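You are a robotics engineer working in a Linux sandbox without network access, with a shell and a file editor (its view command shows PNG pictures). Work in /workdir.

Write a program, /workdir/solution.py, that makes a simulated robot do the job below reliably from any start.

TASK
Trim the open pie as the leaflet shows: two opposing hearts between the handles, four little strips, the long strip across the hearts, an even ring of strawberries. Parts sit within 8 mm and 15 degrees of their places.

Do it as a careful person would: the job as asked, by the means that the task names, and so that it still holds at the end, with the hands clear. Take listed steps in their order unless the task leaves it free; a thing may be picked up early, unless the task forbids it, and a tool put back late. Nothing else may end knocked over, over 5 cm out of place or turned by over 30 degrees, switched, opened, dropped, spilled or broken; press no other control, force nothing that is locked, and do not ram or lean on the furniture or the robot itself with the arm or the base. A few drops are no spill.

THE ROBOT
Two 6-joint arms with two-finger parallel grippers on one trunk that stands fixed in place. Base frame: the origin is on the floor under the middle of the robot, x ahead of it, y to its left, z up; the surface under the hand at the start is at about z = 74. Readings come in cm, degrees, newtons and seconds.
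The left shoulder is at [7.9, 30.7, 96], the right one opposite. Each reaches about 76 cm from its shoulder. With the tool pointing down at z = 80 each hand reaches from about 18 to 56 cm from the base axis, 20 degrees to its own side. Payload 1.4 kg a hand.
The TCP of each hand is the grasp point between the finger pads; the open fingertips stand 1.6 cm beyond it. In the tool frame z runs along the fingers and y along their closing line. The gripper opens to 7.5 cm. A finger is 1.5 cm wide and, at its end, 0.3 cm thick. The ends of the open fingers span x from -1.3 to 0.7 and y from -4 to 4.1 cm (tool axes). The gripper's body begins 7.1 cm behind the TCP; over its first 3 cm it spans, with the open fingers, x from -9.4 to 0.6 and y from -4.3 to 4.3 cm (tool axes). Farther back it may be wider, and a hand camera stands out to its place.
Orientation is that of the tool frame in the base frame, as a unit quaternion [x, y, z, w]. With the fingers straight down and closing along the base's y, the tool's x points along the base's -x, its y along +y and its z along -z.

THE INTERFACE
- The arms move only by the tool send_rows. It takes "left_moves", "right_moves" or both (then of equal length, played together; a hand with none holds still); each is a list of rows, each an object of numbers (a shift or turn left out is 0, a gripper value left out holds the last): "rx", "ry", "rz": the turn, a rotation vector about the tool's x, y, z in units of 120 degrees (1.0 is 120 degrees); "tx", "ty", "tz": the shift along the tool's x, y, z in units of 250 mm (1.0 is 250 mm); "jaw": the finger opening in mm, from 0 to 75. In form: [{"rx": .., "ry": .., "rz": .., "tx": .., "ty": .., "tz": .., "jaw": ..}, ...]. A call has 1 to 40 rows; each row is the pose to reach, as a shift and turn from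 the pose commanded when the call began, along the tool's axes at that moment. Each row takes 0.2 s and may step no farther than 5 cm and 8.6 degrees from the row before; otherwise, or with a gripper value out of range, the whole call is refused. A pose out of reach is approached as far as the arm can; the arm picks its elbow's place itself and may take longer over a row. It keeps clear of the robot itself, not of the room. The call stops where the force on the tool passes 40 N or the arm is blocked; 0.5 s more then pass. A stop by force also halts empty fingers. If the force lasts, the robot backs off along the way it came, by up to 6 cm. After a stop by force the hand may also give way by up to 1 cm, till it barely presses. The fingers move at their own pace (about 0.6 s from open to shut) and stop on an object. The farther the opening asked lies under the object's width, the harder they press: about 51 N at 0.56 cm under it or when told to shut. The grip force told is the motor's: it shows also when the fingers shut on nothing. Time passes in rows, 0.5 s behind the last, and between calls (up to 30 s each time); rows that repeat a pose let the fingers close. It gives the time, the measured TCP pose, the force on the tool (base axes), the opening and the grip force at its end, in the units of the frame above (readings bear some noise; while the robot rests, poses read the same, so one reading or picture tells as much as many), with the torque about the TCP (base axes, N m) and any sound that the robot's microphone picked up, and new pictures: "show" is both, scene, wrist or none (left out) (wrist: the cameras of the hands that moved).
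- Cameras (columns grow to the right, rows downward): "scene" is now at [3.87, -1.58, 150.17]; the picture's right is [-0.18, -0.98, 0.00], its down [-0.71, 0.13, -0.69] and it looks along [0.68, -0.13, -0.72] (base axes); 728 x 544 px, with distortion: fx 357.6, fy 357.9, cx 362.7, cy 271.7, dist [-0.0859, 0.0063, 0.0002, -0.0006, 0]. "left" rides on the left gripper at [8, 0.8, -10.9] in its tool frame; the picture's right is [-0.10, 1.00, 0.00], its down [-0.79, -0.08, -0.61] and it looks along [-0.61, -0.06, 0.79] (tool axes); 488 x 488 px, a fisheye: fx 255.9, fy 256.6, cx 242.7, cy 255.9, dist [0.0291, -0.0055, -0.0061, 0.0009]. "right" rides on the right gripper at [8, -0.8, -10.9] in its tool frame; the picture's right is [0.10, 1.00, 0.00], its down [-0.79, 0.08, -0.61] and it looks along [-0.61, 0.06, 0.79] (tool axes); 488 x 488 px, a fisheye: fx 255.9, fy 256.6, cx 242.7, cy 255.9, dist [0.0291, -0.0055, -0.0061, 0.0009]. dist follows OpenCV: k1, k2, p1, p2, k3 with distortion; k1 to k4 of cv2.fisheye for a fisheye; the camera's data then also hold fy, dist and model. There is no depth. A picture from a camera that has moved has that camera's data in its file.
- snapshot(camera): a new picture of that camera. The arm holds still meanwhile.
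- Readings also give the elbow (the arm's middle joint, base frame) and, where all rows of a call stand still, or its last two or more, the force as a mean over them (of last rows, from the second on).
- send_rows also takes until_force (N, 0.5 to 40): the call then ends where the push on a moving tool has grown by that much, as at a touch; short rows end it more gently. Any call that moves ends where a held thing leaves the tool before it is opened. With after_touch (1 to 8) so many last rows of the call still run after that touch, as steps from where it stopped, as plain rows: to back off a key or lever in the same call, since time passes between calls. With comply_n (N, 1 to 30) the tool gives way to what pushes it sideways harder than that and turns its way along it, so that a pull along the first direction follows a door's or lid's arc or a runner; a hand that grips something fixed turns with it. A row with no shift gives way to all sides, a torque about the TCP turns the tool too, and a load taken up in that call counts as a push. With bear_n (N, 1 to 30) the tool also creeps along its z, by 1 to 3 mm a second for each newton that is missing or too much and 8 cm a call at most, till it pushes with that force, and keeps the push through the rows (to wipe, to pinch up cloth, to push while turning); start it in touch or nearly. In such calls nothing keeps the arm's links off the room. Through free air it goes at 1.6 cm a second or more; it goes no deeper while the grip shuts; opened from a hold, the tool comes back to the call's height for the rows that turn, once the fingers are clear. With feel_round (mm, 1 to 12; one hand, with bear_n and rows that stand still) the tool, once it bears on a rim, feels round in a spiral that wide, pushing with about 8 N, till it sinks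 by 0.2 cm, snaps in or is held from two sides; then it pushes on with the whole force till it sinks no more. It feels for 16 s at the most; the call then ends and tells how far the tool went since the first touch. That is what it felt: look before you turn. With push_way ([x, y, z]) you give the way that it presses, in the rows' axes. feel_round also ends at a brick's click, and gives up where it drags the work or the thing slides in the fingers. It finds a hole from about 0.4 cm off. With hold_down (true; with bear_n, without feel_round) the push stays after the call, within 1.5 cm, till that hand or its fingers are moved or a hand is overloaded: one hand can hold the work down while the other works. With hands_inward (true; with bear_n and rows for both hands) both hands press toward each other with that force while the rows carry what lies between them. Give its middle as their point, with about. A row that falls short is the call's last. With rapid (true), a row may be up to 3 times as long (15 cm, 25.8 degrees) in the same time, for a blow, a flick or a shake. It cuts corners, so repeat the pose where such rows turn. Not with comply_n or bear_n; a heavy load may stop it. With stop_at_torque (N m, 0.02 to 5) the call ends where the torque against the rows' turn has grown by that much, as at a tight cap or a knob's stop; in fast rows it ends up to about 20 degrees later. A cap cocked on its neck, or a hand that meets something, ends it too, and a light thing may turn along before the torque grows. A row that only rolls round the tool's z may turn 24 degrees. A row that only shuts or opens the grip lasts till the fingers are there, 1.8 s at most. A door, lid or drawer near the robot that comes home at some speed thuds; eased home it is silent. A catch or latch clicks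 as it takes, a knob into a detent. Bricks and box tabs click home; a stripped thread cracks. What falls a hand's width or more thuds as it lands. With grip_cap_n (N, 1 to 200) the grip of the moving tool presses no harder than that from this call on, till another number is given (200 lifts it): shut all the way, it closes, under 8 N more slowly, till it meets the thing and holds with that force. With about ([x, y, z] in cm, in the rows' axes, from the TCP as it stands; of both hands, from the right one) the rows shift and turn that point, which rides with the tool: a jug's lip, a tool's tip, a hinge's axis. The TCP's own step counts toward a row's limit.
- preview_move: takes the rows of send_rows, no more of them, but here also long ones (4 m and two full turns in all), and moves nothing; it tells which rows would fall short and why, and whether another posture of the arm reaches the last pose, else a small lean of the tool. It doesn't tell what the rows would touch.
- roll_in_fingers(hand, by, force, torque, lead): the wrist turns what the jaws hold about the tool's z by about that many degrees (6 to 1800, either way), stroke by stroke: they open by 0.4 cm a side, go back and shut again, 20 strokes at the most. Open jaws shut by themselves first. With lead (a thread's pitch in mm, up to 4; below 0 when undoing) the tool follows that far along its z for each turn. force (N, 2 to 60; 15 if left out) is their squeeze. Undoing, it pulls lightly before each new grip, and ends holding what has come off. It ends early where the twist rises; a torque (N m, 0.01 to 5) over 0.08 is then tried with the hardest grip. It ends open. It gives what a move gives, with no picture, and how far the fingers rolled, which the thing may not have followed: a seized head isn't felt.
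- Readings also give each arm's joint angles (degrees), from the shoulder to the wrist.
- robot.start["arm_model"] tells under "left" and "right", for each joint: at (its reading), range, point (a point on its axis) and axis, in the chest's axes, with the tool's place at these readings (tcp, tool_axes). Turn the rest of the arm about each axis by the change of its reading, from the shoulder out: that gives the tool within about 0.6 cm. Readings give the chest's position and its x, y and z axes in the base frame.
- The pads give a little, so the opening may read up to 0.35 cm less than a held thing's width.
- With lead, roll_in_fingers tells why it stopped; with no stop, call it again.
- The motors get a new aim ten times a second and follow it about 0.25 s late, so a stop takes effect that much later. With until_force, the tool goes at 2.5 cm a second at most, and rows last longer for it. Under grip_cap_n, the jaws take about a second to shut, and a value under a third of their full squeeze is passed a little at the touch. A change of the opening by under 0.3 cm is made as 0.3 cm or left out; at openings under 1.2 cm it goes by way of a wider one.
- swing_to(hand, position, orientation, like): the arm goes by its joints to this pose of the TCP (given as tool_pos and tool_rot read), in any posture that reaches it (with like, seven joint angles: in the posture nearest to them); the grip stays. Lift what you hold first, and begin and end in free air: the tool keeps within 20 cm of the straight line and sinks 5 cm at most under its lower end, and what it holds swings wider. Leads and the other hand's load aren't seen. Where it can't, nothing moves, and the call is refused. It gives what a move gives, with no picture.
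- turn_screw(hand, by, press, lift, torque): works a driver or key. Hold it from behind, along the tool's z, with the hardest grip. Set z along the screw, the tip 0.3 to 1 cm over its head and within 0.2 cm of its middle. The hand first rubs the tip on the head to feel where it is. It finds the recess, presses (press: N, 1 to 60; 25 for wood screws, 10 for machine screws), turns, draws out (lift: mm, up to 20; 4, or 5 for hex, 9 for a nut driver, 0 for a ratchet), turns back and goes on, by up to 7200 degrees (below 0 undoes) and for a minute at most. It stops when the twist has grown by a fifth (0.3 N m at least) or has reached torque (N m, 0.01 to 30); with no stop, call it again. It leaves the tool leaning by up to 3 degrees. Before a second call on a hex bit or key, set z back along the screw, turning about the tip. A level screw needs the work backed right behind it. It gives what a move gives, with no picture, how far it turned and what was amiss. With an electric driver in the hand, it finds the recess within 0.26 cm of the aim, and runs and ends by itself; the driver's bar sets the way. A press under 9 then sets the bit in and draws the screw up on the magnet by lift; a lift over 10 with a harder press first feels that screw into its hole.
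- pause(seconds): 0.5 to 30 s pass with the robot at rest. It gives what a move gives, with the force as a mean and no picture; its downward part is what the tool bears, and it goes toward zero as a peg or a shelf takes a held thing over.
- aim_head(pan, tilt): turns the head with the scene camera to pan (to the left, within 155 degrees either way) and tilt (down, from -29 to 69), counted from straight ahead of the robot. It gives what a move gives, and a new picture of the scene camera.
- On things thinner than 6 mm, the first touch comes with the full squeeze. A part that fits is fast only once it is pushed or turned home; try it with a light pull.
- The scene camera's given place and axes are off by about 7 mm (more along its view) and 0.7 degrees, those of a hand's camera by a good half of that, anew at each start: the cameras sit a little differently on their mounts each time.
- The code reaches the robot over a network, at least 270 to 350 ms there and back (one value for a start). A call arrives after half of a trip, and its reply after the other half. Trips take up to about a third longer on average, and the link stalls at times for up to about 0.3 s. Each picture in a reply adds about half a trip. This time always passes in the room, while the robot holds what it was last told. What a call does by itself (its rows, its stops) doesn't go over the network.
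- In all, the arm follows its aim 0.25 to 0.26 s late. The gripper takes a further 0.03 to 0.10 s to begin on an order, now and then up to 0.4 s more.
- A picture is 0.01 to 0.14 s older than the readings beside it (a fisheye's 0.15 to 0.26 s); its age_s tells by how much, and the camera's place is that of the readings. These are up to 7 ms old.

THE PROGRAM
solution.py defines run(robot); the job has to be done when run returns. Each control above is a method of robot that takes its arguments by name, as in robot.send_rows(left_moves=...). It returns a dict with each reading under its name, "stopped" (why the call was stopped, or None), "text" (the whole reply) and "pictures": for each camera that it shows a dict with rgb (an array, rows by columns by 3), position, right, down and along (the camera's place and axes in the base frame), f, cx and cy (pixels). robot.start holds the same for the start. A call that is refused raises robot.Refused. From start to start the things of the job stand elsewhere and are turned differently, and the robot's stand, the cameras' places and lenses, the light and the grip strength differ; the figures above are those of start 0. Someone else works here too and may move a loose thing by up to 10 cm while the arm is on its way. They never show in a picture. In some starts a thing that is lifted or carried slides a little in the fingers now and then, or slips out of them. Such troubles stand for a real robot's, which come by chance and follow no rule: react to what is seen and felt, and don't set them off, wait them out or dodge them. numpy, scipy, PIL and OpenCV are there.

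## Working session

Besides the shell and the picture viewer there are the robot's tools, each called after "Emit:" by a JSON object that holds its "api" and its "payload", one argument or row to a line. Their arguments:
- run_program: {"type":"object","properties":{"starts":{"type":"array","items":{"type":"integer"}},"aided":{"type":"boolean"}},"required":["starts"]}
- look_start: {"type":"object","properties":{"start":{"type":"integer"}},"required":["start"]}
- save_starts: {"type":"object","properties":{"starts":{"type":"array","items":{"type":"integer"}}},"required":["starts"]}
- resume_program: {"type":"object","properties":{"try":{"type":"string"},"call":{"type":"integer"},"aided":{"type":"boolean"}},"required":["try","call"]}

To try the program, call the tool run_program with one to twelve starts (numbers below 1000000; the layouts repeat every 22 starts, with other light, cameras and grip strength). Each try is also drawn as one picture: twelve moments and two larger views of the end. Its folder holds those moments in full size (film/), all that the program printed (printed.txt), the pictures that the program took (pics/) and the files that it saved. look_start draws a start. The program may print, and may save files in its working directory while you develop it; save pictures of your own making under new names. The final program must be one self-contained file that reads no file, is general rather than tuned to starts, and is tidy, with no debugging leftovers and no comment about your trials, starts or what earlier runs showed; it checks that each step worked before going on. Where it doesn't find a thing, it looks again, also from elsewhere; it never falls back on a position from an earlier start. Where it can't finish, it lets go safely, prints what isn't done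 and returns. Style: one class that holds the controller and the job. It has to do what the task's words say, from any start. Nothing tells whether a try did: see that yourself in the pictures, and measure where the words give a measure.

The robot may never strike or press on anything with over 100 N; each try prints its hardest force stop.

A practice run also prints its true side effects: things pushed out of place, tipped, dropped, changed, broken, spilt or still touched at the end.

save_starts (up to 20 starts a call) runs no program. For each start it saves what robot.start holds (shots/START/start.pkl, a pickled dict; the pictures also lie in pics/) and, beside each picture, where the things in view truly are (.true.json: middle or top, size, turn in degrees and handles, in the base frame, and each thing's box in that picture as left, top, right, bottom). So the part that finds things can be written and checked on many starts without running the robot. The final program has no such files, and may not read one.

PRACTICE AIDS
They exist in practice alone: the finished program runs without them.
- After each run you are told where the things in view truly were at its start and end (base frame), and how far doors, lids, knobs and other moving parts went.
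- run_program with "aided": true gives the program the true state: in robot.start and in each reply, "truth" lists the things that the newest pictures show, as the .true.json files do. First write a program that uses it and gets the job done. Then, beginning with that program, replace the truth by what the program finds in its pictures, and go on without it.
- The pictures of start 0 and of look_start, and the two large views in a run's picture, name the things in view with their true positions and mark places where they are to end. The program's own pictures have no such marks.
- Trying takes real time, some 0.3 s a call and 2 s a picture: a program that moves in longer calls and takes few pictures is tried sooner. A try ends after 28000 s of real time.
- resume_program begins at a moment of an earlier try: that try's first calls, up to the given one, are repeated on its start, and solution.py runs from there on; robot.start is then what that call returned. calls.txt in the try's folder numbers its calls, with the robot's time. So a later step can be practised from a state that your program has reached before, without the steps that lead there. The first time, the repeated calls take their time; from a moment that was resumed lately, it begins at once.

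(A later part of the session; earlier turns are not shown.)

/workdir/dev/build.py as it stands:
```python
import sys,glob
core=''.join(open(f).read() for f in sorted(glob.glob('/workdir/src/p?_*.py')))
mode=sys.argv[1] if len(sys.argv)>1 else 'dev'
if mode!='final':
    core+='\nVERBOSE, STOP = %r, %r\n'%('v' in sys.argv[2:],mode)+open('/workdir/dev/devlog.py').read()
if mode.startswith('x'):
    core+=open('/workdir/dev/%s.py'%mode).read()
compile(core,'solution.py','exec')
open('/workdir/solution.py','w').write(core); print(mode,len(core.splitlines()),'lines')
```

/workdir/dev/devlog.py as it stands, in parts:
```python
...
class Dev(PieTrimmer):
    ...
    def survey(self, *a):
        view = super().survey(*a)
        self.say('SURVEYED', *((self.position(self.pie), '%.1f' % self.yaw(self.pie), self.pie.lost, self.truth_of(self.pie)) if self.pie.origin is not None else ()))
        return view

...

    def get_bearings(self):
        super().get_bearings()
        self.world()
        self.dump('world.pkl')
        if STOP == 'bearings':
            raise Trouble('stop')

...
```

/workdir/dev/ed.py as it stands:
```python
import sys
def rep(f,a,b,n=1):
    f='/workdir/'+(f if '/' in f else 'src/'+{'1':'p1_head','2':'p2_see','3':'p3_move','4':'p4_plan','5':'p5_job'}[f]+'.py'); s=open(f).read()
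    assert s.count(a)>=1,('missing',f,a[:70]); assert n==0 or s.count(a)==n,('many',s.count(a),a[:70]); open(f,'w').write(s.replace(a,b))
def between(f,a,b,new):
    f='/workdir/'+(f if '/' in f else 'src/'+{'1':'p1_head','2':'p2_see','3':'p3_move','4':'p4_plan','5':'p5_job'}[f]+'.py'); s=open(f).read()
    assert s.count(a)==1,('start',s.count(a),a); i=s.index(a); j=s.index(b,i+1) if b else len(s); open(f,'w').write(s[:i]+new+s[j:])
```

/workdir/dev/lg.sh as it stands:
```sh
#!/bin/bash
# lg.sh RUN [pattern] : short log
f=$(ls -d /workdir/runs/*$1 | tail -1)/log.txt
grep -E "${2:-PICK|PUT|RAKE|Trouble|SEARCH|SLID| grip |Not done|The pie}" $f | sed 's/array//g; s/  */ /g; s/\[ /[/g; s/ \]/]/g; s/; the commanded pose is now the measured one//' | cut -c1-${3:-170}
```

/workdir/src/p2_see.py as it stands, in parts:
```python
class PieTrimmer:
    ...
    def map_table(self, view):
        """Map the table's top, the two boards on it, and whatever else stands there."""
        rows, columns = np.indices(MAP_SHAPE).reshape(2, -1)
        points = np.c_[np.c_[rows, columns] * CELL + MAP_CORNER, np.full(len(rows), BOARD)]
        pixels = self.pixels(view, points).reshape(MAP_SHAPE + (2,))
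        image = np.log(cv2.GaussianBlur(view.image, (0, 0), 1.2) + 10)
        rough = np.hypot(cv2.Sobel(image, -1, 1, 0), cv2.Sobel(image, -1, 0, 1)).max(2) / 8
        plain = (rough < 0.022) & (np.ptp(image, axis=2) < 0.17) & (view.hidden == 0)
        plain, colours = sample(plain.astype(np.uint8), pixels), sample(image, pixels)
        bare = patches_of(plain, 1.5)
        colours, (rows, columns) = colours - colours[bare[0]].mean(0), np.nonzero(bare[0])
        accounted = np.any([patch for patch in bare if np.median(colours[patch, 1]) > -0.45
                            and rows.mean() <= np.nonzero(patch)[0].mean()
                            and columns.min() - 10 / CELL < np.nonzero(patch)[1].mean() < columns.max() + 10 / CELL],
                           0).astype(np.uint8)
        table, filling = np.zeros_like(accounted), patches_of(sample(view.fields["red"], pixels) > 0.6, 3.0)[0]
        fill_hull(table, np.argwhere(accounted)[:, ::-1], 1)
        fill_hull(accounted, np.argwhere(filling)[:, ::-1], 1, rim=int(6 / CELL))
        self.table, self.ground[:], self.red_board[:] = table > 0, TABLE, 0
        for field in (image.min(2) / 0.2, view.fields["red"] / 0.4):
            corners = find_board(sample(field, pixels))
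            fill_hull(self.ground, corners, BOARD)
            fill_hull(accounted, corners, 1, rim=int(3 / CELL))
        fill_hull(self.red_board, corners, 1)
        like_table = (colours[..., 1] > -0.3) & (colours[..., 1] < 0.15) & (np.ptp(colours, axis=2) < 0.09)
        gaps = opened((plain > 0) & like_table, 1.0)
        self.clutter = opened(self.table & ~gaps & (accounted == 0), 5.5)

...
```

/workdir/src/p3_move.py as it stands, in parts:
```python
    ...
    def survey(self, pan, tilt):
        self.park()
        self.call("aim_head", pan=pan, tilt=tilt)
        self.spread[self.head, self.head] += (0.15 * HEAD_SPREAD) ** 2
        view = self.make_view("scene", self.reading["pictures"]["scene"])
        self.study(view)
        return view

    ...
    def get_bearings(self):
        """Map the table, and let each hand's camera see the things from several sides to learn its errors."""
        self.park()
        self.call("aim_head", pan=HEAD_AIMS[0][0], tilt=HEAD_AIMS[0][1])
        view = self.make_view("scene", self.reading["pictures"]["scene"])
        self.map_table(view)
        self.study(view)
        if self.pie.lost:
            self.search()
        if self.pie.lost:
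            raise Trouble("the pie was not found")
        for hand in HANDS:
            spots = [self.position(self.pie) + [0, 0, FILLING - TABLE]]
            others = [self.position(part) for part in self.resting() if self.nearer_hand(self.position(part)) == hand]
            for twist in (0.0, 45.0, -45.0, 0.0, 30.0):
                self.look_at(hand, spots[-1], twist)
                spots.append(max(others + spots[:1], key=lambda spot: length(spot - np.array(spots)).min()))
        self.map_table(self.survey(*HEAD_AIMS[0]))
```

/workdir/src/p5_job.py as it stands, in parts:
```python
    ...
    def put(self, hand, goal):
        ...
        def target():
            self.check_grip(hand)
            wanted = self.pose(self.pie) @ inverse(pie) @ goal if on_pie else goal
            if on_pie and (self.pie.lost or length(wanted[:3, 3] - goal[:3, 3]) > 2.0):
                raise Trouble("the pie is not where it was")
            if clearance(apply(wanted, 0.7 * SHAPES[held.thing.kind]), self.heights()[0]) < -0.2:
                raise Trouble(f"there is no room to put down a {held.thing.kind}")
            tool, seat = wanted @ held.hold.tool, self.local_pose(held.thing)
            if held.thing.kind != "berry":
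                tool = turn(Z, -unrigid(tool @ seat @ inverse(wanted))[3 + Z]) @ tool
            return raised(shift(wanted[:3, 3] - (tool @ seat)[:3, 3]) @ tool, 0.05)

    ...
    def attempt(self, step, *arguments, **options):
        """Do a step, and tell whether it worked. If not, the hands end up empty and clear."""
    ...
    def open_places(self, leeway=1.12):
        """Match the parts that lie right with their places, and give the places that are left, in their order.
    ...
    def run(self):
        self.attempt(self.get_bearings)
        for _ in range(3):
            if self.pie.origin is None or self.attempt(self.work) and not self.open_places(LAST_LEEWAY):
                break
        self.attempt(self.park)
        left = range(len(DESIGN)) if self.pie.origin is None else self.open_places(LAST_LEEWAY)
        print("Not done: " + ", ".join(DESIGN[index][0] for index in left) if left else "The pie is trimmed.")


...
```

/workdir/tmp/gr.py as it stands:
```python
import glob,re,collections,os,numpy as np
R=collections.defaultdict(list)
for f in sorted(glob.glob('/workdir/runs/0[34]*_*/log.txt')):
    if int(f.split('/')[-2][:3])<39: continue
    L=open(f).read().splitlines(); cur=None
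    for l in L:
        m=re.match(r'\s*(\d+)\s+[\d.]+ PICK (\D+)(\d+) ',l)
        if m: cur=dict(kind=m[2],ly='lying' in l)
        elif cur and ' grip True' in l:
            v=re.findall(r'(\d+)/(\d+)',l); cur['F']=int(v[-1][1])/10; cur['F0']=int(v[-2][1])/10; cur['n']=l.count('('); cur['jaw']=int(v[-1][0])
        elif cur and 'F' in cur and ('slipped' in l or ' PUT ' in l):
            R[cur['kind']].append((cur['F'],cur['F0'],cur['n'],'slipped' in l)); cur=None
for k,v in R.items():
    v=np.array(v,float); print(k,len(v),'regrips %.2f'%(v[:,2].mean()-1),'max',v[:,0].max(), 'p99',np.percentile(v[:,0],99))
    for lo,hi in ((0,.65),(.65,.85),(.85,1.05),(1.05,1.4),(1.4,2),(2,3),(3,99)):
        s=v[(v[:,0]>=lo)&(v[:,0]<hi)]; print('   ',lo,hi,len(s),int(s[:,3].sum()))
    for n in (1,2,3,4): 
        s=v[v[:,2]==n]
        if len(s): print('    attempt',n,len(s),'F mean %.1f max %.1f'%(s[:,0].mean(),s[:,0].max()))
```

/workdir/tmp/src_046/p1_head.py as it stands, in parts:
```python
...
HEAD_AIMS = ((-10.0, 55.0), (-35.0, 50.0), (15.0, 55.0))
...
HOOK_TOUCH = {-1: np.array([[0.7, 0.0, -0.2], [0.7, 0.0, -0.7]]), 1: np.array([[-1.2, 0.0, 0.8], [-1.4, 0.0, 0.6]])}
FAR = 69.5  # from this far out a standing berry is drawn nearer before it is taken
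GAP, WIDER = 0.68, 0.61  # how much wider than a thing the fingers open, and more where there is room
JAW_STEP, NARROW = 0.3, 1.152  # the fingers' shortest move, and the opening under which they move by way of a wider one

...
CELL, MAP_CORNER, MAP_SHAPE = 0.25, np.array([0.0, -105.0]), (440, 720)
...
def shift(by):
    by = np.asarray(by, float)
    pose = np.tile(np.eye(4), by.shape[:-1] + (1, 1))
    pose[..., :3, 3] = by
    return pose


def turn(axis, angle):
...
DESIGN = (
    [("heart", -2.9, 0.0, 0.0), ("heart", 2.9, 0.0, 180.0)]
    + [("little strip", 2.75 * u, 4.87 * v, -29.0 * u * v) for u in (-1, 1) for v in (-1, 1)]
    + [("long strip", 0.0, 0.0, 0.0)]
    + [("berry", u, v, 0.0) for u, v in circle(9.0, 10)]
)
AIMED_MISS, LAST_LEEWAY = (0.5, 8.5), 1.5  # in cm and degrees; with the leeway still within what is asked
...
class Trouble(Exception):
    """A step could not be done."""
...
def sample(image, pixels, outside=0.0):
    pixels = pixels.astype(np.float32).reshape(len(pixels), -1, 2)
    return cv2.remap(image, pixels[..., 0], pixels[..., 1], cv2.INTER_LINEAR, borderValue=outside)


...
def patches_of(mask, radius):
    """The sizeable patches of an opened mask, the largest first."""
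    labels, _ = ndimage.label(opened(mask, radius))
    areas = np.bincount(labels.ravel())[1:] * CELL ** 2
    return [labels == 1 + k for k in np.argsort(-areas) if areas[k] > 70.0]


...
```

```bash
cd /workdir && python - <<'E'
import sys; sys.path.insert(0,'dev')
from ed import *
rep('5','''            if held.thing.kind != "berry":
                tool = turn(Z, -unrigid''','''            if held.thing.kind == "berry":
                wanted = shift(BERRY_DRIFT * tool[:3, Z] * [1, 1, 0]) @ wanted
            else:
                tool = turn(Z, -unrigid''')
rep('1','''FAR = 69.5  # from this far out a standing berry is drawn nearer before it is taken
''','''FAR = 69.5  # from this far out a standing berry is drawn nearer before it is taken
BERRY_DRIFT = 0.25  # how far a berry settles toward the hand, at most, when tilted fingers let it go
''')
rep('2','''        bare = patches_of(plain, 1.5)
''','''        bare, reds = patches_of(plain, 1.5), patches_of(sample(view.fields["red"], pixels) > 0.6, 3.0)
        if not bare or not reds:
            raise Trouble("the table with the pie was not found")
''')
rep('2','''        table, filling = np.zeros_like(accounted), patches_of(sample(view.fields["red"], pixels) > 0.6, 3.0)[0]
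''','''        table = np.zeros_like(accounted)
''')
rep('2','np.argwhere(filling)[:, ::-1], 1, rim=int(6 / CELL))','np.argwhere(reds[0])[:, ::-1], 1, rim=int(6 / CELL))')
rep('3','''    def get_bearings(self):''','''    def get_bearings(self, pan, tilt):''')
rep('3','''pan=HEAD_AIMS[0][0], tilt=HEAD_AIMS[0][1])''','''pan=pan, tilt=tilt)''')
rep('3','''        self.map_table(self.survey(*HEAD_AIMS[0]))''','''        self.map_table(self.survey(pan, tilt))''')
rep('5','''        self.attempt(self.get_bearings)
        for _ in range(3):
            if self.pie.origin is None or self.attempt(self.work) and not self.open_places(LAST_LEEWAY):
                break
        self.attempt(self.park)
        left = range(len(DESIGN)) if self.pie.origin is None else self.open_places(LAST_LEEWAY)
''','''        ready, left = any(self.attempt(self.get_bearings, *aim) for aim in HEAD_AIMS), range(len(DESIGN))
        for _ in range(3 * ready):
            worked, left = self.attempt(self.work), self.open_places(LAST_LEEWAY)
            if worked and not left:
                break
        self.attempt(self.park)
''')
rep('dev/devlog.py','''    def get_bearings(self):
        super().get_bearings()''','''    def get_bearings(self, *a):
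        super().get_bearings(*a)''')
E
python dev/build.py dev; awk 'length>120' src/*.py; sed -i 's/04\[78\]_/048_/' tmp/bias.py; sed -i 's/if int(f.split.*<39: continue/if int(f.split("\/")[-2][:3])<48: continue/' tmp/gr.py; python tmp/gr.py | grep -v "^    [0-9]"
```

```text
dev 1905 lines
berry 139 regrips 0.21 max 3.2 p99 2.9620000000000006
    attempt 1 111 F mean 1.7 max 3.0
    attempt 2 27 F mean 2.0 max 3.2
    attempt 3 1 F mean 1.3 max 1.3
heart 31 regrips 0.45 max 2.1 p99 2.07
    attempt 1 18 F mean 1.3 max 1.9
    attempt 2 12 F mean 1.6 max 2.1
    attempt 3 1 F mean 1.2 max 1.2
little_strip 48 regrips 0.48 max 2.1 p99 2.0060000000000002
    attempt 1 28 F mean 1.4 max 1.9
    attempt 2 17 F mean 1.4 max 2.1
    attempt 3 3 F mean 1.3 max 1.6
long_strip 13 regrips 0.31 max 2.9 p99 2.8399999999999994
    attempt 1 10 F mean 1.3 max 1.6
    attempt 2 2 F mean 2.0 max 2.4
    attempt 3 1 F mean 2.9 max 2.9
```

Emit:
{"api": "run_program", "payload": {
  "starts": [144,145,146,147,148,150,151,152,153,154,155,165]
}}

```text
start 144: the program ran to its end; ended at 1218 s after 462 calls; force stops 0; side effects: none; picture: runs/049_start144/film.png
truly, at the start (base frame, cm): thick pastry heart middle [52.5, 33.5, 75.2], turned -122.0 degrees; thick pastry heart middle [49.1, 25.9, 75.2], turned -106.0 degrees; little pastry strip middle [48.1, 40.2, 75.2], turned -60.0 degrees; little pastry strip middle [43.7, 35.1, 75.2], turned -20.0 degrees; little pastry strip middle [41.8, 30.8, 75.2], turned -28.0 degrees; little pastry strip middle [39.9, 26.5, 75.2], turned -20.0 degrees; long pastry strip middle [41.1, 20.5, 75.2], turned -22.0 degrees; hulled strawberry middle [68.9, -47.6, 76.5], turned 151.0 degrees; hulled strawberry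 middle [65.9, -56.5, 75.2], turned -165.0 degrees; hulled strawberry middle [39.8, -19.0, 75.7], turned -18.0 degrees; hulled strawberry middle [67.4, -25.0, 75.7], turned -125.0 degrees; hulled strawberry middle [58.7, -28.5, 76.5], turned 166.0 degrees; hulled strawberry middle [35.2, -51.1, 75.7], turned 21.0 degrees; hulled strawberry middle [64.3, -43.5, 76.5], turned -96.0 degrees; hulled strawberry middle [49.4, -53.6, 75.2], turned -82.0 degrees; hulled strawberry middle [44.1, -46.4, 75.7], turned -2.0 degrees
truly, at the end (base frame, cm): thick pastry heart middle [59.9, -8.0, 78.7], turned 91.0 degrees; thick pastry heart middle [59.7, -2.0, 78.7], turned -89.0 degrees; little pastry strip middle [54.9, -2.2, 78.7], turned -117.0 degrees; little pastry strip middle [54.9, -7.7, 78.7], turned 119.0 degrees; little pastry strip middle [64.7, -7.6, 78.7], turned -117.0 degrees; little pastry strip middle [64.4, -2.3, 78.7], turned -60.0 degrees; long pastry strip middle [59.9, -5.0, 79.5], turned -89.0 degrees; hulled strawberry middle [54.6, 2.1, 80.0], turned 136.0 degrees; hulled strawberry middle [51.1, -2.2, 80.0], turned -37.0 degrees; hulled strawberry middle [68.2, -2.1, 80.0], turned 120.0 degrees; hulled strawberry middle [59.7, 4.2, 80.0], turned -64.0 degrees; hulled strawberry middle [54.7, -12.2, 80.0], turned -164.0 degrees; hulled strawberry middle [60.0, -13.9, 80.0], turned 97.0 degrees; hulled strawberry middle [65.1, 2.4, 80.0], turned -62.0 degrees; hulled strawberry middle [51.4, -7.7, 80.0], turned -103.0 degrees; hulled strawberry middle [65.1, -12.3, 80.0], turned -61.0 degrees
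Trouble: a berry is not where it was
The pie is trimmed.
TRUE? own max miss 0.26 pie [61.49 -3.8 ] 91.4 home [62.6  -4.07 74.02]
real 1067 s, cpu 51 s

start 145: the program ran to its end; ended at 1264 s after 467 calls; force stops 0; side effects: none; picture: runs/049_start145/film.png
truly, at the start (base frame, cm): thick pastry heart middle [57.5, 39.9, 75.2], turned -94.0 degrees; thick pastry heart middle [58.1, 31.5, 75.2], turned -78.0 degrees; little pastry strip middle [48.7, 41.8, 75.2], turned 0.0 degrees; little pastry strip middle [49.0, 37.1, 75.2], turned 8.0 degrees; little pastry strip middle [49.3, 32.4, 75.2], turned 0.0 degrees; little pastry strip middle [49.7, 27.7, 75.2], turned 8.0 degrees; long pastry strip middle [53.6, 22.9, 75.2], turned 6.0 degrees; hulled strawberry middle [34.3, -21.3, 75.7], turned 87.0 degrees; hulled strawberry middle [65.0, -53.4, 75.7], turned 149.0 degrees; hulled strawberry middle [60.0, -41.8, 76.5], turned -128.0 degrees; hulled strawberry middle [40.7, -38.0, 75.7], turned -84.0 degrees; hulled strawberry middle [45.9, 4.7, 75.7], turned -76.0 degrees; hulled strawberry middle [47.3, -30.0, 75.7], turned 91.0 degrees; hulled strawberry middle [72.5, -25.8, 76.5], turned 141.0 degrees; hulled strawberry middle [67.6, -32.8, 76.5], turned 159.0 degrees; hulled strawberry middle [47.6, -3.3, 75.7], turned -52.0 degrees
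truly, at the end (base frame, cm): thick pastry heart middle [64.8, -2.8, 78.7], turned 89.0 degrees; thick pastry heart middle [64.9, 3.0, 78.7], turned -91.0 degrees; little pastry strip middle [60.0, -2.6, 78.7], turned -61.0 degrees; little pastry strip middle [60.1, 2.9, 78.7], turned -119.0 degrees; little pastry strip middle [69.7, -2.6, 78.7], turned -119.0 degrees; little pastry strip middle [69.7, 2.9, 78.7], turned 119.0 degrees; long pastry strip middle [64.8, -0.1, 79.5], turned -91.0 degrees; hulled strawberry middle [73.7, 2.9, 80.0], turned 147.0 degrees; hulled strawberry middle [56.8, 2.9, 80.0], turned 149.0 degrees; hulled strawberry middle [59.8, 7.6, 80.0], turned -53.0 degrees; hulled strawberry middle [64.9, -8.6, 80.0], turned -10.0 degrees; hulled strawberry middle [70.2, 7.3, 80.0], turned 29.0 degrees; hulled strawberry middle [70.2, -7.0, 80.0], turned 120.0 degrees; hulled strawberry middle [56.3, -2.5, 80.0], turned 170.0 degrees; hulled strawberry middle [65.0, 9.4, 80.0], turned -141.0 degrees; hulled strawberry middle [73.5, -2.9, 80.0], turned -128.0 degrees
Trouble: a long strip is not where it was
The pie is trimmed.
TRUE? own max miss 0.40 pie [65.37 -0.53] 89.5 home [66.4  -0.76 74.02]
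real 1079 s, cpu 46 s

start 146: the program ran to its end; ended at 1286 s after 467 calls; force stops 0; side effects: none; picture: runs/049_start146/film.png
truly, at the start (base frame, cm): thick pastry heart middle [61.3, 34.9, 75.2], turned -97.0 degrees; thick pastry heart middle [61.5, 26.5, 75.2], turned -81.0 degrees; little pastry strip middle [52.6, 37.2, 75.2], turned -3.0 degrees; little pastry strip middle [52.7, 32.5, 75.2], turned 5.0 degrees; little pastry strip middle [51.7, 26.9, 75.2], turned -19.0 degrees; little pastry strip middle [52.9, 23.1, 75.2], turned 5.0 degrees; long pastry strip middle [56.6, 18.2, 75.2], turned 3.0 degrees; hulled strawberry middle [43.7, -39.0, 75.2], turned -156.0 degrees; hulled strawberry middle [43.0, 10.6, 75.7], turned -75.0 degrees; hulled strawberry middle [62.1, -46.2, 76.5], turned -81.0 degrees; hulled strawberry middle [74.2, -24.6, 75.7], turned 72.0 degrees; hulled strawberry middle [51.5, -44.7, 76.5], turned 15.0 degrees; hulled strawberry middle [34.2, -21.7, 75.7], turned 151.0 degrees; hulled strawberry middle [69.5, -44.3, 75.7], turned 72.0 degrees; hulled strawberry middle [42.0, -24.9, 75.7], turned 76.0 degrees; hulled strawberry middle [39.2, -45.5, 75.7], turned -37.0 degrees
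truly, at the end (base frame, cm): thick pastry heart middle [60.1, -1.9, 78.7], turned -87.0 degrees; thick pastry heart middle [60.0, -7.7, 78.7], turned 90.0 degrees; little pastry strip middle [55.1, -2.1, 78.7], turned -119.0 degrees; little pastry strip middle [55.3, -7.8, 78.7], turned 119.0 degrees; little pastry strip middle [65.0, -7.6, 78.7], turned -119.0 degrees; little pastry strip middle [64.9, -2.1, 78.7], turned 120.0 degrees; long pastry strip middle [60.0, -4.8, 79.5], turned -89.0 degrees; hulled strawberry middle [51.5, -7.6, 80.0], turned -20.0 degrees; hulled strawberry middle [68.7, -2.0, 80.0], turned -59.0 degrees; hulled strawberry middle [60.0, -14.0, 80.0], turned -6.0 degrees; hulled strawberry middle [54.9, 2.4, 80.0], turned 87.0 degrees; hulled strawberry middle [65.3, 2.4, 80.0], turned 32.0 degrees; hulled strawberry middle [60.0, 4.1, 80.0], turned 138.0 degrees; hulled strawberry middle [55.0, -11.8, 80.0], turned 132.0 degrees; hulled strawberry middle [68.7, -7.6, 80.0], turned -13.0 degrees; hulled strawberry middle [65.4, -12.0, 80.0], turned -67.0 degrees
Trouble: a berry is not where it was
The pie is trimmed.
TRUE? own max miss 0.35 pie [60.76 -5.08] 90.0 home [61.64 -5.48 74.02]
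real 1117 s, cpu 56 s

start 147: the program ran to its end; ended at 1059 s after 396 calls; force stops 0; side effects: none; picture: runs/049_start147/film.png
truly, at the start (base frame, cm): thick pastry heart middle [53.3, 36.7, 75.2], turned 49.0 degrees; thick pastry heart middle [56.5, 27.9, 75.2], turned -51.0 degrees; little pastry strip middle [45.2, 33.6, 75.2], turned 84.0 degrees; little pastry strip middle [45.9, 28.9, 75.2], turned 35.0 degrees; little pastry strip middle [48.3, 24.8, 75.2], turned 27.0 degrees; little pastry strip middle [52.9, 20.5, 75.2], turned -163.0 degrees; long pastry strip middle [56.3, 18.3, 75.2], turned 33.0 degrees; hulled strawberry middle [71.1, -38.3, 75.7], turned -16.0 degrees; hulled strawberry middle [52.5, -35.0, 76.5], turned 64.0 degrees; hulled strawberry middle [68.9, -48.0, 75.7], turned 145.0 degrees; hulled strawberry middle [69.1, -29.4, 75.7], turned 78.0 degrees; hulled strawberry middle [41.7, -54.9, 75.7], turned 58.0 degrees; hulled strawberry middle [40.3, -26.2, 75.7], turned -120.0 degrees; hulled strawberry middle [31.6, -25.5, 75.7], turned -16.0 degrees; hulled strawberry middle [40.5, -39.1, 75.7], turned 176.0 degrees; hulled strawberry middle [55.8, -54.8, 75.7], turned 97.0 degrees
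truly, at the end (base frame, cm): thick pastry heart middle [60.0, -8.0, 78.7], turned 91.0 degrees; thick pastry heart middle [59.8, -2.2, 78.7], turned -88.0 degrees; little pastry strip middle [54.9, -2.2, 78.7], turned 64.0 degrees; little pastry strip middle [55.1, -7.8, 78.7], turned -59.0 degrees; little pastry strip middle [64.6, -1.9, 78.7], turned -59.0 degrees; little pastry strip middle [64.7, -7.5, 78.7], turned -117.0 degrees; long pastry strip middle [59.9, -4.8, 79.5], turned -88.0 degrees; hulled strawberry middle [51.5, -7.8, 80.0], turned 16.0 degrees; hulled strawberry middle [68.2, -1.8, 80.0], turned 51.0 degrees; hulled strawberry middle [51.2, -2.3, 80.0], turned 133.0 degrees; hulled strawberry middle [54.6, 2.2, 80.0], turned 49.0 degrees; hulled strawberry middle [59.7, 4.2, 80.0], turned 149.0 degrees; hulled strawberry middle [68.5, -7.4, 80.0], turned -118.0 degrees; hulled strawberry middle [65.4, -12.1, 80.0], turned -104.0 degrees; hulled strawberry middle [64.9, 2.4, 80.0], turned 134.0 degrees; hulled strawberry middle [55.0, -12.3, 80.0], turned 159.0 degrees
The pie is trimmed.
TRUE? own max miss 0.23 pie [60.55 -4.64] 91.7 home [61.57 -4.97 74.02]
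real 924 s, cpu 42 s

start 148: the program ran to its end; ended at 1494 s after 572 calls; force stops 0; side effects: none; picture: runs/049_start148/film.png
truly, at the start (base frame, cm): thick pastry heart middle [50.8, 25.1, 75.2], turned -91.0 degrees; thick pastry heart middle [53.0, 14.7, 75.2], turned -17.0 degrees; little pastry strip middle [42.0, 26.5, 75.2], turned 3.0 degrees; little pastry strip middle [42.5, 21.8, 75.2], turned 11.0 degrees; little pastry strip middle [43.1, 17.1, 75.2], turned 3.0 degrees; little pastry strip middle [43.7, 12.5, 75.2], turned 11.0 degrees; long pastry strip middle [47.9, 8.0, 75.2], turned 9.0 degrees; hulled strawberry middle [74.7, -52.1, 75.2], turned 109.0 degrees; hulled strawberry middle [75.4, -44.2, 75.2], turned 135.0 degrees; hulled strawberry middle [35.3, -27.3, 75.7], turned 89.0 degrees; hulled strawberry middle [65.6, -49.9, 76.5], turned 128.0 degrees; hulled strawberry middle [51.0, -52.9, 75.9], turned -112.0 degrees; hulled strawberry middle [71.8, -33.0, 75.2], turned 169.0 degrees; hulled strawberry middle [35.7, -53.6, 75.7], turned -28.0 degrees; hulled strawberry middle [69.4, -57.3, 76.5], turned -18.0 degrees; hulled strawberry middle [62.5, -44.0, 76.5], turned -104.0 degrees
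truly, at the end (base frame, cm): thick pastry heart middle [59.8, -18.4, 78.7], turned 91.0 degrees; thick pastry heart middle [59.8, -12.8, 78.7], turned -88.0 degrees; little pastry strip middle [54.8, -18.4, 78.7], turned -60.0 degrees; little pastry strip middle [55.0, -12.8, 78.7], turned 61.0 degrees; little pastry strip middle [64.6, -18.1, 78.7], turned -119.0 degrees; little pastry strip middle [64.6, -12.8, 78.7], turned -62.0 degrees; long pastry strip middle [59.6, -15.7, 79.5], turned 90.0 degrees; hulled strawberry middle [51.3, -18.2, 80.0], turned 166.0 degrees; hulled strawberry middle [51.3, -12.5, 80.0], turned 120.0 degrees; hulled strawberry middle [68.4, -18.4, 80.0], turned 29.0 degrees; hulled strawberry middle [59.6, -24.4, 80.0], turned -159.0 degrees; hulled strawberry middle [65.2, -22.5, 80.0], turned 150.0 degrees; hulled strawberry middle [54.4, -22.9, 80.0], turned -133.0 degrees; hulled strawberry middle [65.0, -8.1, 80.0], turned 92.0 degrees; hulled strawberry middle [54.5, -8.1, 80.0], turned -50.0 degrees; hulled strawberry middle [59.8, -6.4, 80.0], turned -149.0 degrees
The pie is trimmed.
TRUE? own max miss 0.29 pie [ 59.8  -15.38] 90.0 home [ 60.96 -15.03  74.02]
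real 1313 s, cpu 68 s

start 150: the program ran to its end; ended at 1306 s after 480 calls; force stops 0; side effects: none; picture: runs/049_start150/film.png
truly, at the start (base frame, cm): thick pastry heart middle [60.9, 38.2, 75.2], turned -124.0 degrees; thick pastry heart middle [61.7, 29.2, 75.2], turned -87.0 degrees; little pastry strip middle [54.0, 40.7, 75.2], turned -9.0 degrees; little pastry strip middle [53.6, 36.1, 75.2], turned -1.0 degrees; little pastry strip middle [53.2, 31.4, 75.2], turned -9.0 degrees; little pastry strip middle [52.8, 26.7, 75.2], turned -1.0 degrees; long pastry strip middle [55.9, 21.4, 75.2], turned -3.0 degrees; hulled strawberry middle [44.1, -13.9, 75.7], turned -17.0 degrees; hulled strawberry middle [56.0, -17.4, 75.2], turned -2.0 degrees; hulled strawberry middle [37.7, -26.5, 75.7], turned -166.0 degrees; hulled strawberry middle [50.2, -29.6, 76.5], turned -16.0 degrees; hulled strawberry middle [70.8, -33.0, 75.7], turned -177.0 degrees; hulled strawberry middle [44.0, -40.3, 75.7], turned -33.0 degrees; hulled strawberry middle [63.1, -44.0, 76.5], turned -82.0 degrees; hulled strawberry middle [61.2, -21.6, 76.5], turned 11.0 degrees; hulled strawberry middle [56.7, -50.3, 75.7], turned -22.0 degrees
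truly, at the end (base frame, cm): thick pastry heart middle [60.0, -3.1, 78.7], turned 91.0 degrees; thick pastry heart middle [60.2, 2.6, 78.7], turned -88.0 degrees; little pastry strip middle [55.2, -3.0, 78.7], turned -60.0 degrees; little pastry strip middle [55.1, 2.4, 78.7], turned -119.0 degrees; little pastry strip middle [64.8, -3.0, 78.7], turned -118.0 degrees; little pastry strip middle [64.7, 2.5, 78.7], turned -61.0 degrees; long pastry strip middle [60.1, -0.3, 79.5], turned -90.0 degrees; hulled strawberry middle [65.1, 6.8, 80.0], turned -62.0 degrees; hulled strawberry middle [51.5, -2.8, 80.0], turned 16.0 degrees; hulled strawberry middle [65.2, -7.3, 80.0], turned 44.0 degrees; hulled strawberry middle [68.7, -2.8, 80.0], turned 30.0 degrees; hulled strawberry middle [51.7, 2.7, 80.0], turned -162.0 degrees; hulled strawberry middle [60.1, 8.9, 80.0], turned 27.0 degrees; hulled strawberry middle [54.4, 6.8, 80.0], turned 8.0 degrees; hulled strawberry middle [68.2, 2.4, 80.0], turned 41.0 degrees; hulled strawberry middle [60.0, -9.0, 80.0], turned 68.0 degrees
The pie is trimmed.
TRUE? own max miss 0.43 pie [60.25 -0.37] 90.2 home [61.21 -0.38 74.03]
real 1129 s, cpu 57 s

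start 151: the program ran to its end; ended at 1122 s after 418 calls; force stops 0; side effects: none; picture: runs/049_start151/film.png
truly, at the start (base frame, cm): thick pastry heart middle [53.3, 34.7, 75.2], turned -111.0 degrees; thick pastry heart middle [49.7, 25.4, 75.2], turned -21.0 degrees; little pastry strip middle [43.8, 38.5, 75.2], turned -16.0 degrees; little pastry strip middle [44.4, 34.5, 75.2], turned -9.0 degrees; little pastry strip middle [43.4, 29.9, 75.2], turned -17.0 degrees; little pastry strip middle [42.3, 25.3, 75.2], turned -9.0 degrees; long pastry strip middle [44.8, 19.6, 75.2], turned -11.0 degrees; hulled strawberry middle [29.4, -37.4, 75.7], turned -123.0 degrees; hulled strawberry middle [66.3, -49.7, 75.7], turned 67.0 degrees; hulled strawberry middle [50.1, -28.2, 76.5], turned -158.0 degrees; hulled strawberry middle [43.7, -40.7, 75.2], turned 116.0 degrees; hulled strawberry middle [29.0, -29.6, 75.7], turned -88.0 degrees; hulled strawberry middle [63.1, -26.7, 76.5], turned 32.0 degrees; hulled strawberry middle [64.0, -42.2, 76.5], turned 80.0 degrees; hulled strawberry middle [69.2, -33.6, 75.7], turned 119.0 degrees; hulled strawberry middle [74.9, -28.4, 75.7], turned 40.0 degrees
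truly, at the end (base frame, cm): thick pastry heart middle [59.7, -8.1, 78.7], turned 90.0 degrees; thick pastry heart middle [59.8, -2.5, 78.7], turned -90.0 degrees; little pastry strip middle [55.0, -2.6, 78.7], turned -119.0 degrees; little pastry strip middle [55.0, -7.8, 78.7], turned 120.0 degrees; little pastry strip middle [64.6, -7.8, 78.7], turned -118.0 degrees; little pastry strip middle [64.6, -2.4, 78.7], turned -61.0 degrees; long pastry strip middle [59.7, -5.3, 79.5], turned -89.0 degrees; hulled strawberry middle [59.9, -14.1, 80.0], turned 162.0 degrees; hulled strawberry middle [54.6, 1.8, 80.0], turned 68.0 degrees; hulled strawberry middle [68.5, -7.9, 80.0], turned -173.0 degrees; hulled strawberry middle [51.3, -8.0, 80.0], turned 47.0 degrees; hulled strawberry middle [65.2, -12.6, 80.0], turned -163.0 degrees; hulled strawberry middle [68.3, -2.4, 80.0], turned 17.0 degrees; hulled strawberry middle [65.1, 2.1, 80.0], turned 94.0 degrees; hulled strawberry middle [54.6, -12.2, 80.0], turned 165.0 degrees; hulled strawberry middle [51.2, -2.6, 80.0], turned 13.0 degrees
The pie is trimmed.
TRUE? own max miss 0.37 pie [60.97 -5.4 ] 90.9 home [62.06 -5.24 74.01]
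real 985 s, cpu 44 s

start 152: the program ran to its end; ended at 1494 s after 561 calls; force stops 0; side effects: none; picture: runs/049_start152/film.png
truly, at the start (base frame, cm): thick pastry heart middle [51.3, 22.6, 75.2], turned -104.0 degrees; thick pastry heart middle [50.4, 14.3, 75.2], turned -88.0 degrees; little pastry strip middle [42.9, 26.0, 75.2], turned -10.0 degrees; little pastry strip middle [42.5, 21.3, 75.2], turned -2.0 degrees; little pastry strip middle [42.0, 16.6, 75.2], turned -10.0 degrees; little pastry strip middle [41.5, 12.0, 75.2], turned -2.0 degrees; long pastry strip middle [44.6, 6.6, 75.2], turned -4.0 degrees; hulled strawberry middle [33.5, -41.7, 75.7], turned 134.0 degrees; hulled strawberry middle [35.0, -21.2, 75.7], turned -32.0 degrees; hulled strawberry middle [56.2, -50.8, 76.5], turned -22.0 degrees; hulled strawberry middle [52.2, -62.7, 75.7], turned 69.0 degrees; hulled strawberry middle [44.5, -30.9, 75.7], turned 107.0 degrees; hulled strawberry middle [71.3, -36.0, 75.7], turned 88.0 degrees; hulled strawberry middle [42.6, -47.3, 75.7], turned 138.0 degrees; hulled strawberry middle [60.2, -61.8, 75.2], turned -170.0 degrees; hulled strawberry middle [43.8, -54.7, 75.2], turned 99.0 degrees
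truly, at the end (base frame, cm): thick pastry heart middle [59.8, -17.9, 78.7], turned 90.0 degrees; thick pastry heart middle [60.2, -12.2, 78.7], turned -88.0 degrees; little pastry strip middle [55.1, -12.5, 78.7], turned -121.0 degrees; little pastry strip middle [55.0, -17.9, 78.7], turned -61.0 degrees; little pastry strip middle [64.6, -12.6, 78.7], turned -61.0 degrees; little pastry strip middle [64.7, -17.9, 78.7], turned -119.0 degrees; long pastry strip middle [59.8, -15.1, 79.5], turned 89.0 degrees; hulled strawberry middle [65.1, -22.3, 80.0], turned 90.0 degrees; hulled strawberry middle [68.5, -12.2, 80.0], turned -2.0 degrees; hulled strawberry middle [59.8, -23.9, 80.0], turned 53.0 degrees; hulled strawberry middle [59.9, -6.1, 80.0], turned 41.0 degrees; hulled strawberry middle [68.6, -17.9, 80.0], turned 90.0 degrees; hulled strawberry middle [54.5, -22.5, 80.0], turned 132.0 degrees; hulled strawberry middle [65.0, -7.7, 80.0], turned -103.0 degrees; hulled strawberry middle [51.3, -17.8, 80.0], turned 60.0 degrees; hulled strawberry middle [54.5, -7.8, 80.0], turned 175.0 degrees
Trouble: the hand fell short of its aim
The pie is trimmed.
TRUE? own max miss 0.39 pie [ 59.37 -13.31] 90.1 home [ 60.32 -13.27  74.02]
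real 1294 s, cpu 55 s

start 153: the program ran to its end; ended at 1029 s after 391 calls; force stops 0; side effects: none; picture: runs/049_start153/film.png
truly, at the start (base frame, cm): thick pastry heart middle [52.3, 35.3, 75.2], turned -77.0 degrees; thick pastry heart middle [58.2, 26.1, 75.2], turned 48.0 degrees; little pastry strip middle [43.3, 34.6, 75.2], turned 17.0 degrees; little pastry strip middle [45.0, 30.2, 75.2], turned 25.0 degrees; little pastry strip middle [46.7, 25.8, 75.2], turned 17.0 degrees; little pastry strip middle [48.4, 21.4, 75.2], turned 25.0 degrees; long pastry strip middle [53.5, 18.0, 75.2], turned 23.0 degrees; hulled strawberry middle [59.9, -58.0, 75.7], turned 63.0 degrees; hulled strawberry middle [43.0, -26.2, 75.7], turned -52.0 degrees; hulled strawberry middle [72.8, -27.4, 75.7], turned -90.0 degrees; hulled strawberry middle [67.9, -31.9, 75.7], turned -176.0 degrees; hulled strawberry middle [61.9, -41.6, 76.5], turned -154.0 degrees; hulled strawberry middle [42.3, -20.7, 75.7], turned -59.0 degrees; hulled strawberry middle [40.7, -32.0, 75.7], turned -134.0 degrees; hulled strawberry middle [55.1, -40.2, 76.5], turned 64.0 degrees; hulled strawberry middle [60.2, -47.9, 76.5], turned -58.0 degrees
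truly, at the end (base frame, cm): thick pastry heart middle [59.8, -1.9, 78.7], turned -89.0 degrees; thick pastry heart middle [60.0, -7.9, 78.7], turned 91.0 degrees; little pastry strip middle [55.0, -2.4, 78.7], turned 63.0 degrees; little pastry strip middle [55.1, -8.0, 78.7], turned -59.0 degrees; little pastry strip middle [64.7, -2.2, 78.7], turned -60.0 degrees; little pastry strip middle [64.6, -7.5, 78.7], turned 64.0 degrees; long pastry strip middle [60.0, -4.9, 79.5], turned -88.0 degrees; hulled strawberry middle [51.7, -8.0, 80.0], turned 94.0 degrees; hulled strawberry middle [68.6, -7.6, 80.0], turned -125.0 degrees; hulled strawberry middle [51.8, -2.7, 80.0], turned -104.0 degrees; hulled strawberry middle [54.5, 2.1, 80.0], turned 156.0 degrees; hulled strawberry middle [60.2, -13.8, 80.0], turned -75.0 degrees; hulled strawberry middle [65.5, -12.2, 80.0], turned -148.0 degrees; hulled strawberry middle [68.5, -1.9, 80.0], turned -73.0 degrees; hulled strawberry middle [65.2, 2.4, 80.0], turned 80.0 degrees; hulled strawberry middle [55.0, -12.4, 80.0], turned -11.0 degrees
The pie is trimmed.
TRUE? own max miss 0.45 pie [60.82 -4.05] 91.5 home [61.72 -4.13 74.01]
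real 904 s, cpu 42 s

start 154: the program ran to its end; ended at 1214 s after 447 calls; force stops 0; side effects: none; picture: runs/049_start154/film.png
truly, at the start (base frame, cm): thick pastry heart middle [54.6, 26.0, 75.2], turned 99.0 degrees; thick pastry heart middle [51.4, 17.1, 75.2], turned -90.0 degrees; little pastry strip middle [44.4, 29.2, 75.2], turned -12.0 degrees; little pastry strip middle [43.7, 24.5, 75.2], turned -4.0 degrees; little pastry strip middle [42.0, 20.9, 75.2], turned -34.0 degrees; little pastry strip middle [42.4, 15.2, 75.2], turned -4.0 degrees; long pastry strip middle [45.2, 9.7, 75.2], turned -6.0 degrees; hulled strawberry middle [68.6, -54.0, 75.7], turned 51.0 degrees; hulled strawberry middle [37.2, -33.3, 75.7], turned -60.0 degrees; hulled strawberry middle [72.6, -48.3, 75.7], turned 127.0 degrees; hulled strawberry middle [49.0, -51.1, 76.5], turned 86.0 degrees; hulled strawberry middle [28.8, -32.9, 75.7], turned -19.0 degrees; hulled strawberry middle [48.7, -64.0, 75.7], turned 172.0 degrees; hulled strawberry middle [54.9, -43.3, 76.5], turned 178.0 degrees; hulled strawberry middle [71.7, -61.1, 75.7], turned 73.0 degrees; hulled strawberry middle [35.6, -21.1, 75.7], turned -87.0 degrees
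truly, at the end (base frame, cm): thick pastry heart middle [59.4, -18.0, 78.7], turned 91.0 degrees; thick pastry heart middle [59.4, -12.5, 78.7], turned -87.0 degrees; little pastry strip middle [54.5, -12.7, 78.7], turned -118.0 degrees; little pastry strip middle [54.3, -18.0, 78.7], turned -59.0 degrees; little pastry strip middle [64.1, -12.5, 78.7], turned -60.0 degrees; little pastry strip middle [64.1, -18.0, 78.7], turned -118.0 degrees; long pastry strip middle [59.3, -15.3, 79.5], turned 91.0 degrees; hulled strawberry middle [54.1, -8.0, 80.0], turned 23.0 degrees; hulled strawberry middle [67.8, -12.0, 80.0], turned 91.0 degrees; hulled strawberry middle [51.2, -18.3, 80.0], turned 99.0 degrees; hulled strawberry middle [68.2, -17.9, 80.0], turned 101.0 degrees; hulled strawberry middle [64.8, -22.4, 80.0], turned -48.0 degrees; hulled strawberry middle [59.5, -24.0, 80.0], turned -98.0 degrees; hulled strawberry middle [64.4, -7.8, 80.0], turned 178.0 degrees; hulled strawberry middle [50.6, -12.6, 80.0], turned 63.0 degrees; hulled strawberry middle [59.2, -6.1, 80.0], turned -26.0 degrees
Trouble: a berry is not where it was
The pie is trimmed.
TRUE? own max miss 0.35 pie [ 59.69 -15.65] 90.4 home [ 61.26 -15.55  74.  ]
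real 1039 s, cpu 46 s

start 155: the program ran to its end; ended at 1298 s after 494 calls; force stops 0; side effects: none; picture: runs/049_start155/film.png
truly, at the start (base frame, cm): thick pastry heart middle [54.3, 27.8, 75.2], turned -75.0 degrees; thick pastry heart middle [55.4, 21.5, 75.2], turned -158.0 degrees; little pastry strip middle [45.0, 24.9, 75.2], turned -137.0 degrees; little pastry strip middle [47.2, 22.3, 75.2], turned 27.0 degrees; little pastry strip middle [49.1, 18.0, 75.2], turned 19.0 degrees; little pastry strip middle [49.8, 13.9, 75.2], turned -122.0 degrees; long pastry strip middle [56.3, 10.5, 75.2], turned 25.0 degrees; hulled strawberry middle [48.8, -30.0, 75.2], turned 46.0 degrees; hulled strawberry middle [68.8, -54.7, 75.7], turned 19.0 degrees; hulled strawberry middle [36.8, -33.7, 75.7], turned -103.0 degrees; hulled strawberry middle [73.7, -33.9, 75.7], turned -175.0 degrees; hulled strawberry middle [42.0, -33.0, 75.7], turned -153.0 degrees; hulled strawberry middle [37.5, -26.4, 75.7], turned -39.0 degrees; hulled strawberry middle [51.6, -44.1, 76.5], turned 76.0 degrees; hulled strawberry middle [38.9, -47.5, 75.7], turned 132.0 degrees; hulled strawberry middle [69.2, -35.5, 75.2], turned -89.0 degrees
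truly, at the end (base frame, cm): thick pastry heart middle [59.5, -11.9, 78.7], turned -87.0 degrees; thick pastry heart middle [59.6, -17.8, 78.7], turned 92.0 degrees; little pastry strip middle [54.6, -12.1, 78.7], turned -115.0 degrees; little pastry strip middle [54.7, -17.6, 78.7], turned -59.0 degrees; little pastry strip middle [64.3, -11.7, 78.7], turned -59.0 degrees; little pastry strip middle [64.5, -17.3, 78.7], turned -116.0 degrees; long pastry strip middle [59.7, -14.9, 79.5], turned -87.0 degrees; hulled strawberry middle [50.9, -12.2, 80.0], turned -42.0 degrees; hulled strawberry middle [54.8, -22.1, 80.0], turned 97.0 degrees; hulled strawberry middle [60.1, -23.6, 80.0], turned -129.0 degrees; hulled strawberry middle [54.4, -7.7, 80.0], turned 157.0 degrees; hulled strawberry middle [68.1, -11.4, 80.0], turned -91.0 degrees; hulled strawberry middle [65.4, -21.9, 80.0], turned -143.0 degrees; hulled strawberry middle [64.4, -7.1, 80.0], turned -177.0 degrees; hulled strawberry middle [59.1, -5.6, 80.0], turned -90.0 degrees; hulled strawberry middle [51.1, -18.0, 80.0], turned -118.0 degrees
Trouble: a heart is not where it was
The pie is trimmed.
TRUE? own max miss 0.33 pie [ 60.11 -13.95] 92.3 home [ 61.43 -14.42  74.04]
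real 1134 s, cpu 54 s

start 165: the program ran to its end; ended at 1444 s after 547 calls; force stops 0; side effects: none; picture: runs/049_start165/film.png
truly, at the start (base frame, cm): thick pastry heart middle [54.9, 36.0, 75.2], turned -93.0 degrees; thick pastry heart middle [55.7, 27.7, 75.2], turned -77.0 degrees; little pastry strip middle [46.1, 37.7, 75.2], turned 1.0 degrees; little pastry strip middle [46.5, 33.1, 75.2], turned 9.0 degrees; little pastry strip middle [46.9, 28.4, 75.2], turned 1.0 degrees; little pastry strip middle [47.3, 23.7, 75.2], turned 9.0 degrees; long pastry strip middle [51.4, 19.0, 75.2], turned 7.0 degrees; hulled strawberry middle [39.1, -42.9, 75.7], turned -18.0 degrees; hulled strawberry middle [77.0, -25.7, 75.7], turned -34.0 degrees; hulled strawberry middle [54.9, -35.2, 76.5], turned 167.0 degrees; hulled strawberry middle [69.7, -52.0, 75.2], turned 163.0 degrees; hulled strawberry middle [66.8, -32.5, 76.5], turned 36.0 degrees; hulled strawberry middle [55.5, -25.5, 76.5], turned -131.0 degrees; hulled strawberry middle [47.0, -40.6, 75.7], turned 65.0 degrees; hulled strawberry middle [78.6, -32.0, 75.7], turned 24.0 degrees; hulled strawberry middle [59.1, -53.1, 75.7], turned 180.0 degrees
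truly, at the end (base frame, cm): thick pastry heart middle [64.8, -2.0, 78.7], turned -87.0 degrees; thick pastry heart middle [65.1, -7.9, 78.7], turned 92.0 degrees; little pastry strip middle [60.0, -2.5, 78.7], turned -117.0 degrees; little pastry strip middle [60.2, -7.9, 78.7], turned -58.0 degrees; little pastry strip middle [69.6, -2.1, 78.7], turned -59.0 degrees; little pastry strip middle [69.8, -7.4, 78.7], turned 64.0 degrees; long pastry strip middle [65.0, -4.9, 79.5], turned -88.0 degrees; hulled strawberry middle [65.7, -13.9, 80.0], turned -91.0 degrees; hulled strawberry middle [56.6, -8.0, 80.0], turned -75.0 degrees; hulled strawberry middle [73.1, -1.6, 80.0], turned -119.0 degrees; hulled strawberry middle [56.2, -2.6, 80.0], turned 77.0 degrees; hulled strawberry middle [60.1, -12.3, 80.0], turned 83.0 degrees; hulled strawberry middle [73.8, -7.3, 80.0], turned -128.0 degrees; hulled strawberry middle [69.9, 2.3, 80.0], turned 66.0 degrees; hulled strawberry middle [59.7, 1.9, 80.0], turned -2.0 degrees; hulled strawberry middle [64.8, 4.2, 80.0], turned -133.0 degrees
Trouble: a heart is not where it was
The pie is trimmed.
TRUE? own max miss 0.44 pie [65.91 -4.5 ] 92.5 home [66.92 -4.72 74.01]
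real 1240 s, cpu 58 s
```

```bash
cd /workdir; sed -i 's/048_/049_/' tmp/bias.py; python tmp/bias.py | cut -c1-130; dev/lg.sh 049_start152 "PICK|PUT|RAKE|Trouble|SEARCH|SLID" 160 | grep -B2 -A5 Trouble; for d in runs/049_*; do echo $d $(grep -c PICK $d/log.txt) $(grep -c SEARCH $d/log.txt) $(grep -c "SLIDE" $d/log.txt) $(grep -c STOPPED $d/log.txt); done
```

```text
118
0 8 25 mean [-0.01 -0.    0.    0.01  0.01  0.07  0.03] sd [0.15 0.11 0.06 0.07 0.08 0.11 0.1 ]
8 16 19 mean [-0.01  0.04  0.01  0.04  0.01  0.08  0.07] sd [0.13 0.12 0.05 0.09 0.09 0.11 0.14]
16 24 16 mean [-0.01 -0.03 -0.03  0.   -0.01  0.06  0.  ] sd [0.13 0.06 0.09 0.05 0.1  0.13 0.05]
24 32 27 mean [ 0.02 -0.02 -0.   -0.01 -0.02  0.07 -0.01] sd [0.09 0.11 0.06 0.08 0.09 0.11 0.13]
32 42 11 mean [-0.09  0.01 -0.03  0.01 -0.01 -0.01  0.05] sd [0.2  0.1  0.06 0.06 0.08 0.22 0.12]
42 60 20 mean [ 0.03 -0.03 -0.02  0.   -0.02  0.1  -0.04] sd [0.12 0.11 0.06 0.09 0.1  0.18 0.12]
corr fwd 0.49560228777360577 side 0.7527152107206267 z 0.03969061891471599
final [0.15 0.23 0.29 0.38 0.43 0.45]
put [0.14 0.18 0.26 0.32 0.45 0.6 ]
498 1307.5 RAKED [69.34 -55.54 75.7] r 68.3 
498 1307.5 PICK berry8 right cost 9.1 at [69.34 -55.54 75.7] to [33.85 -10.68 80.] tilt 54/54 slant -0.00 w 2.76 jaw 3.4 q [-20. 76. 32. 19. 10. 5.]
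Trouble: the hand fell short of its aim
505 1327.8 PICK berry8 right cost 10.1 at [69.34 -55.57 75.71] to [33.85 -10.68 80.] tilt 54/54 slant -0.00 w 2.76 jaw 3.4 q [-24. 77. 31. 20. -4. -6.]
522 1369.7 PUT berry8 seen [33.66 -10.85 79.98] yaw -29 off [-0.2 -0.17 -0.02] miss 9 0.26 0 
524 1379.2 SLIDE 16.877034679157624 [42.44 -13.41 74.03] 90.37491865537073
552 1453.1 SLID [59.5 -13.3 74.02] 90.38660401754062 False 
runs/049_start144 23 0 3 0
runs/049_start145 21 0 4 0
runs/049_start146 24 0 3 0
runs/049_start147 18 0 3 1
runs/049_start148 29 0 3 0
runs/049_start150 22 2 3 0
runs/049_start151 19 1 3 0
runs/049_start152 25 0 4 1
runs/049_start153 18 0 3 1
runs/049_start154 19 0 4 0
runs/049_start155 25 0 4 0
runs/049_start165 23 0 5 1
```

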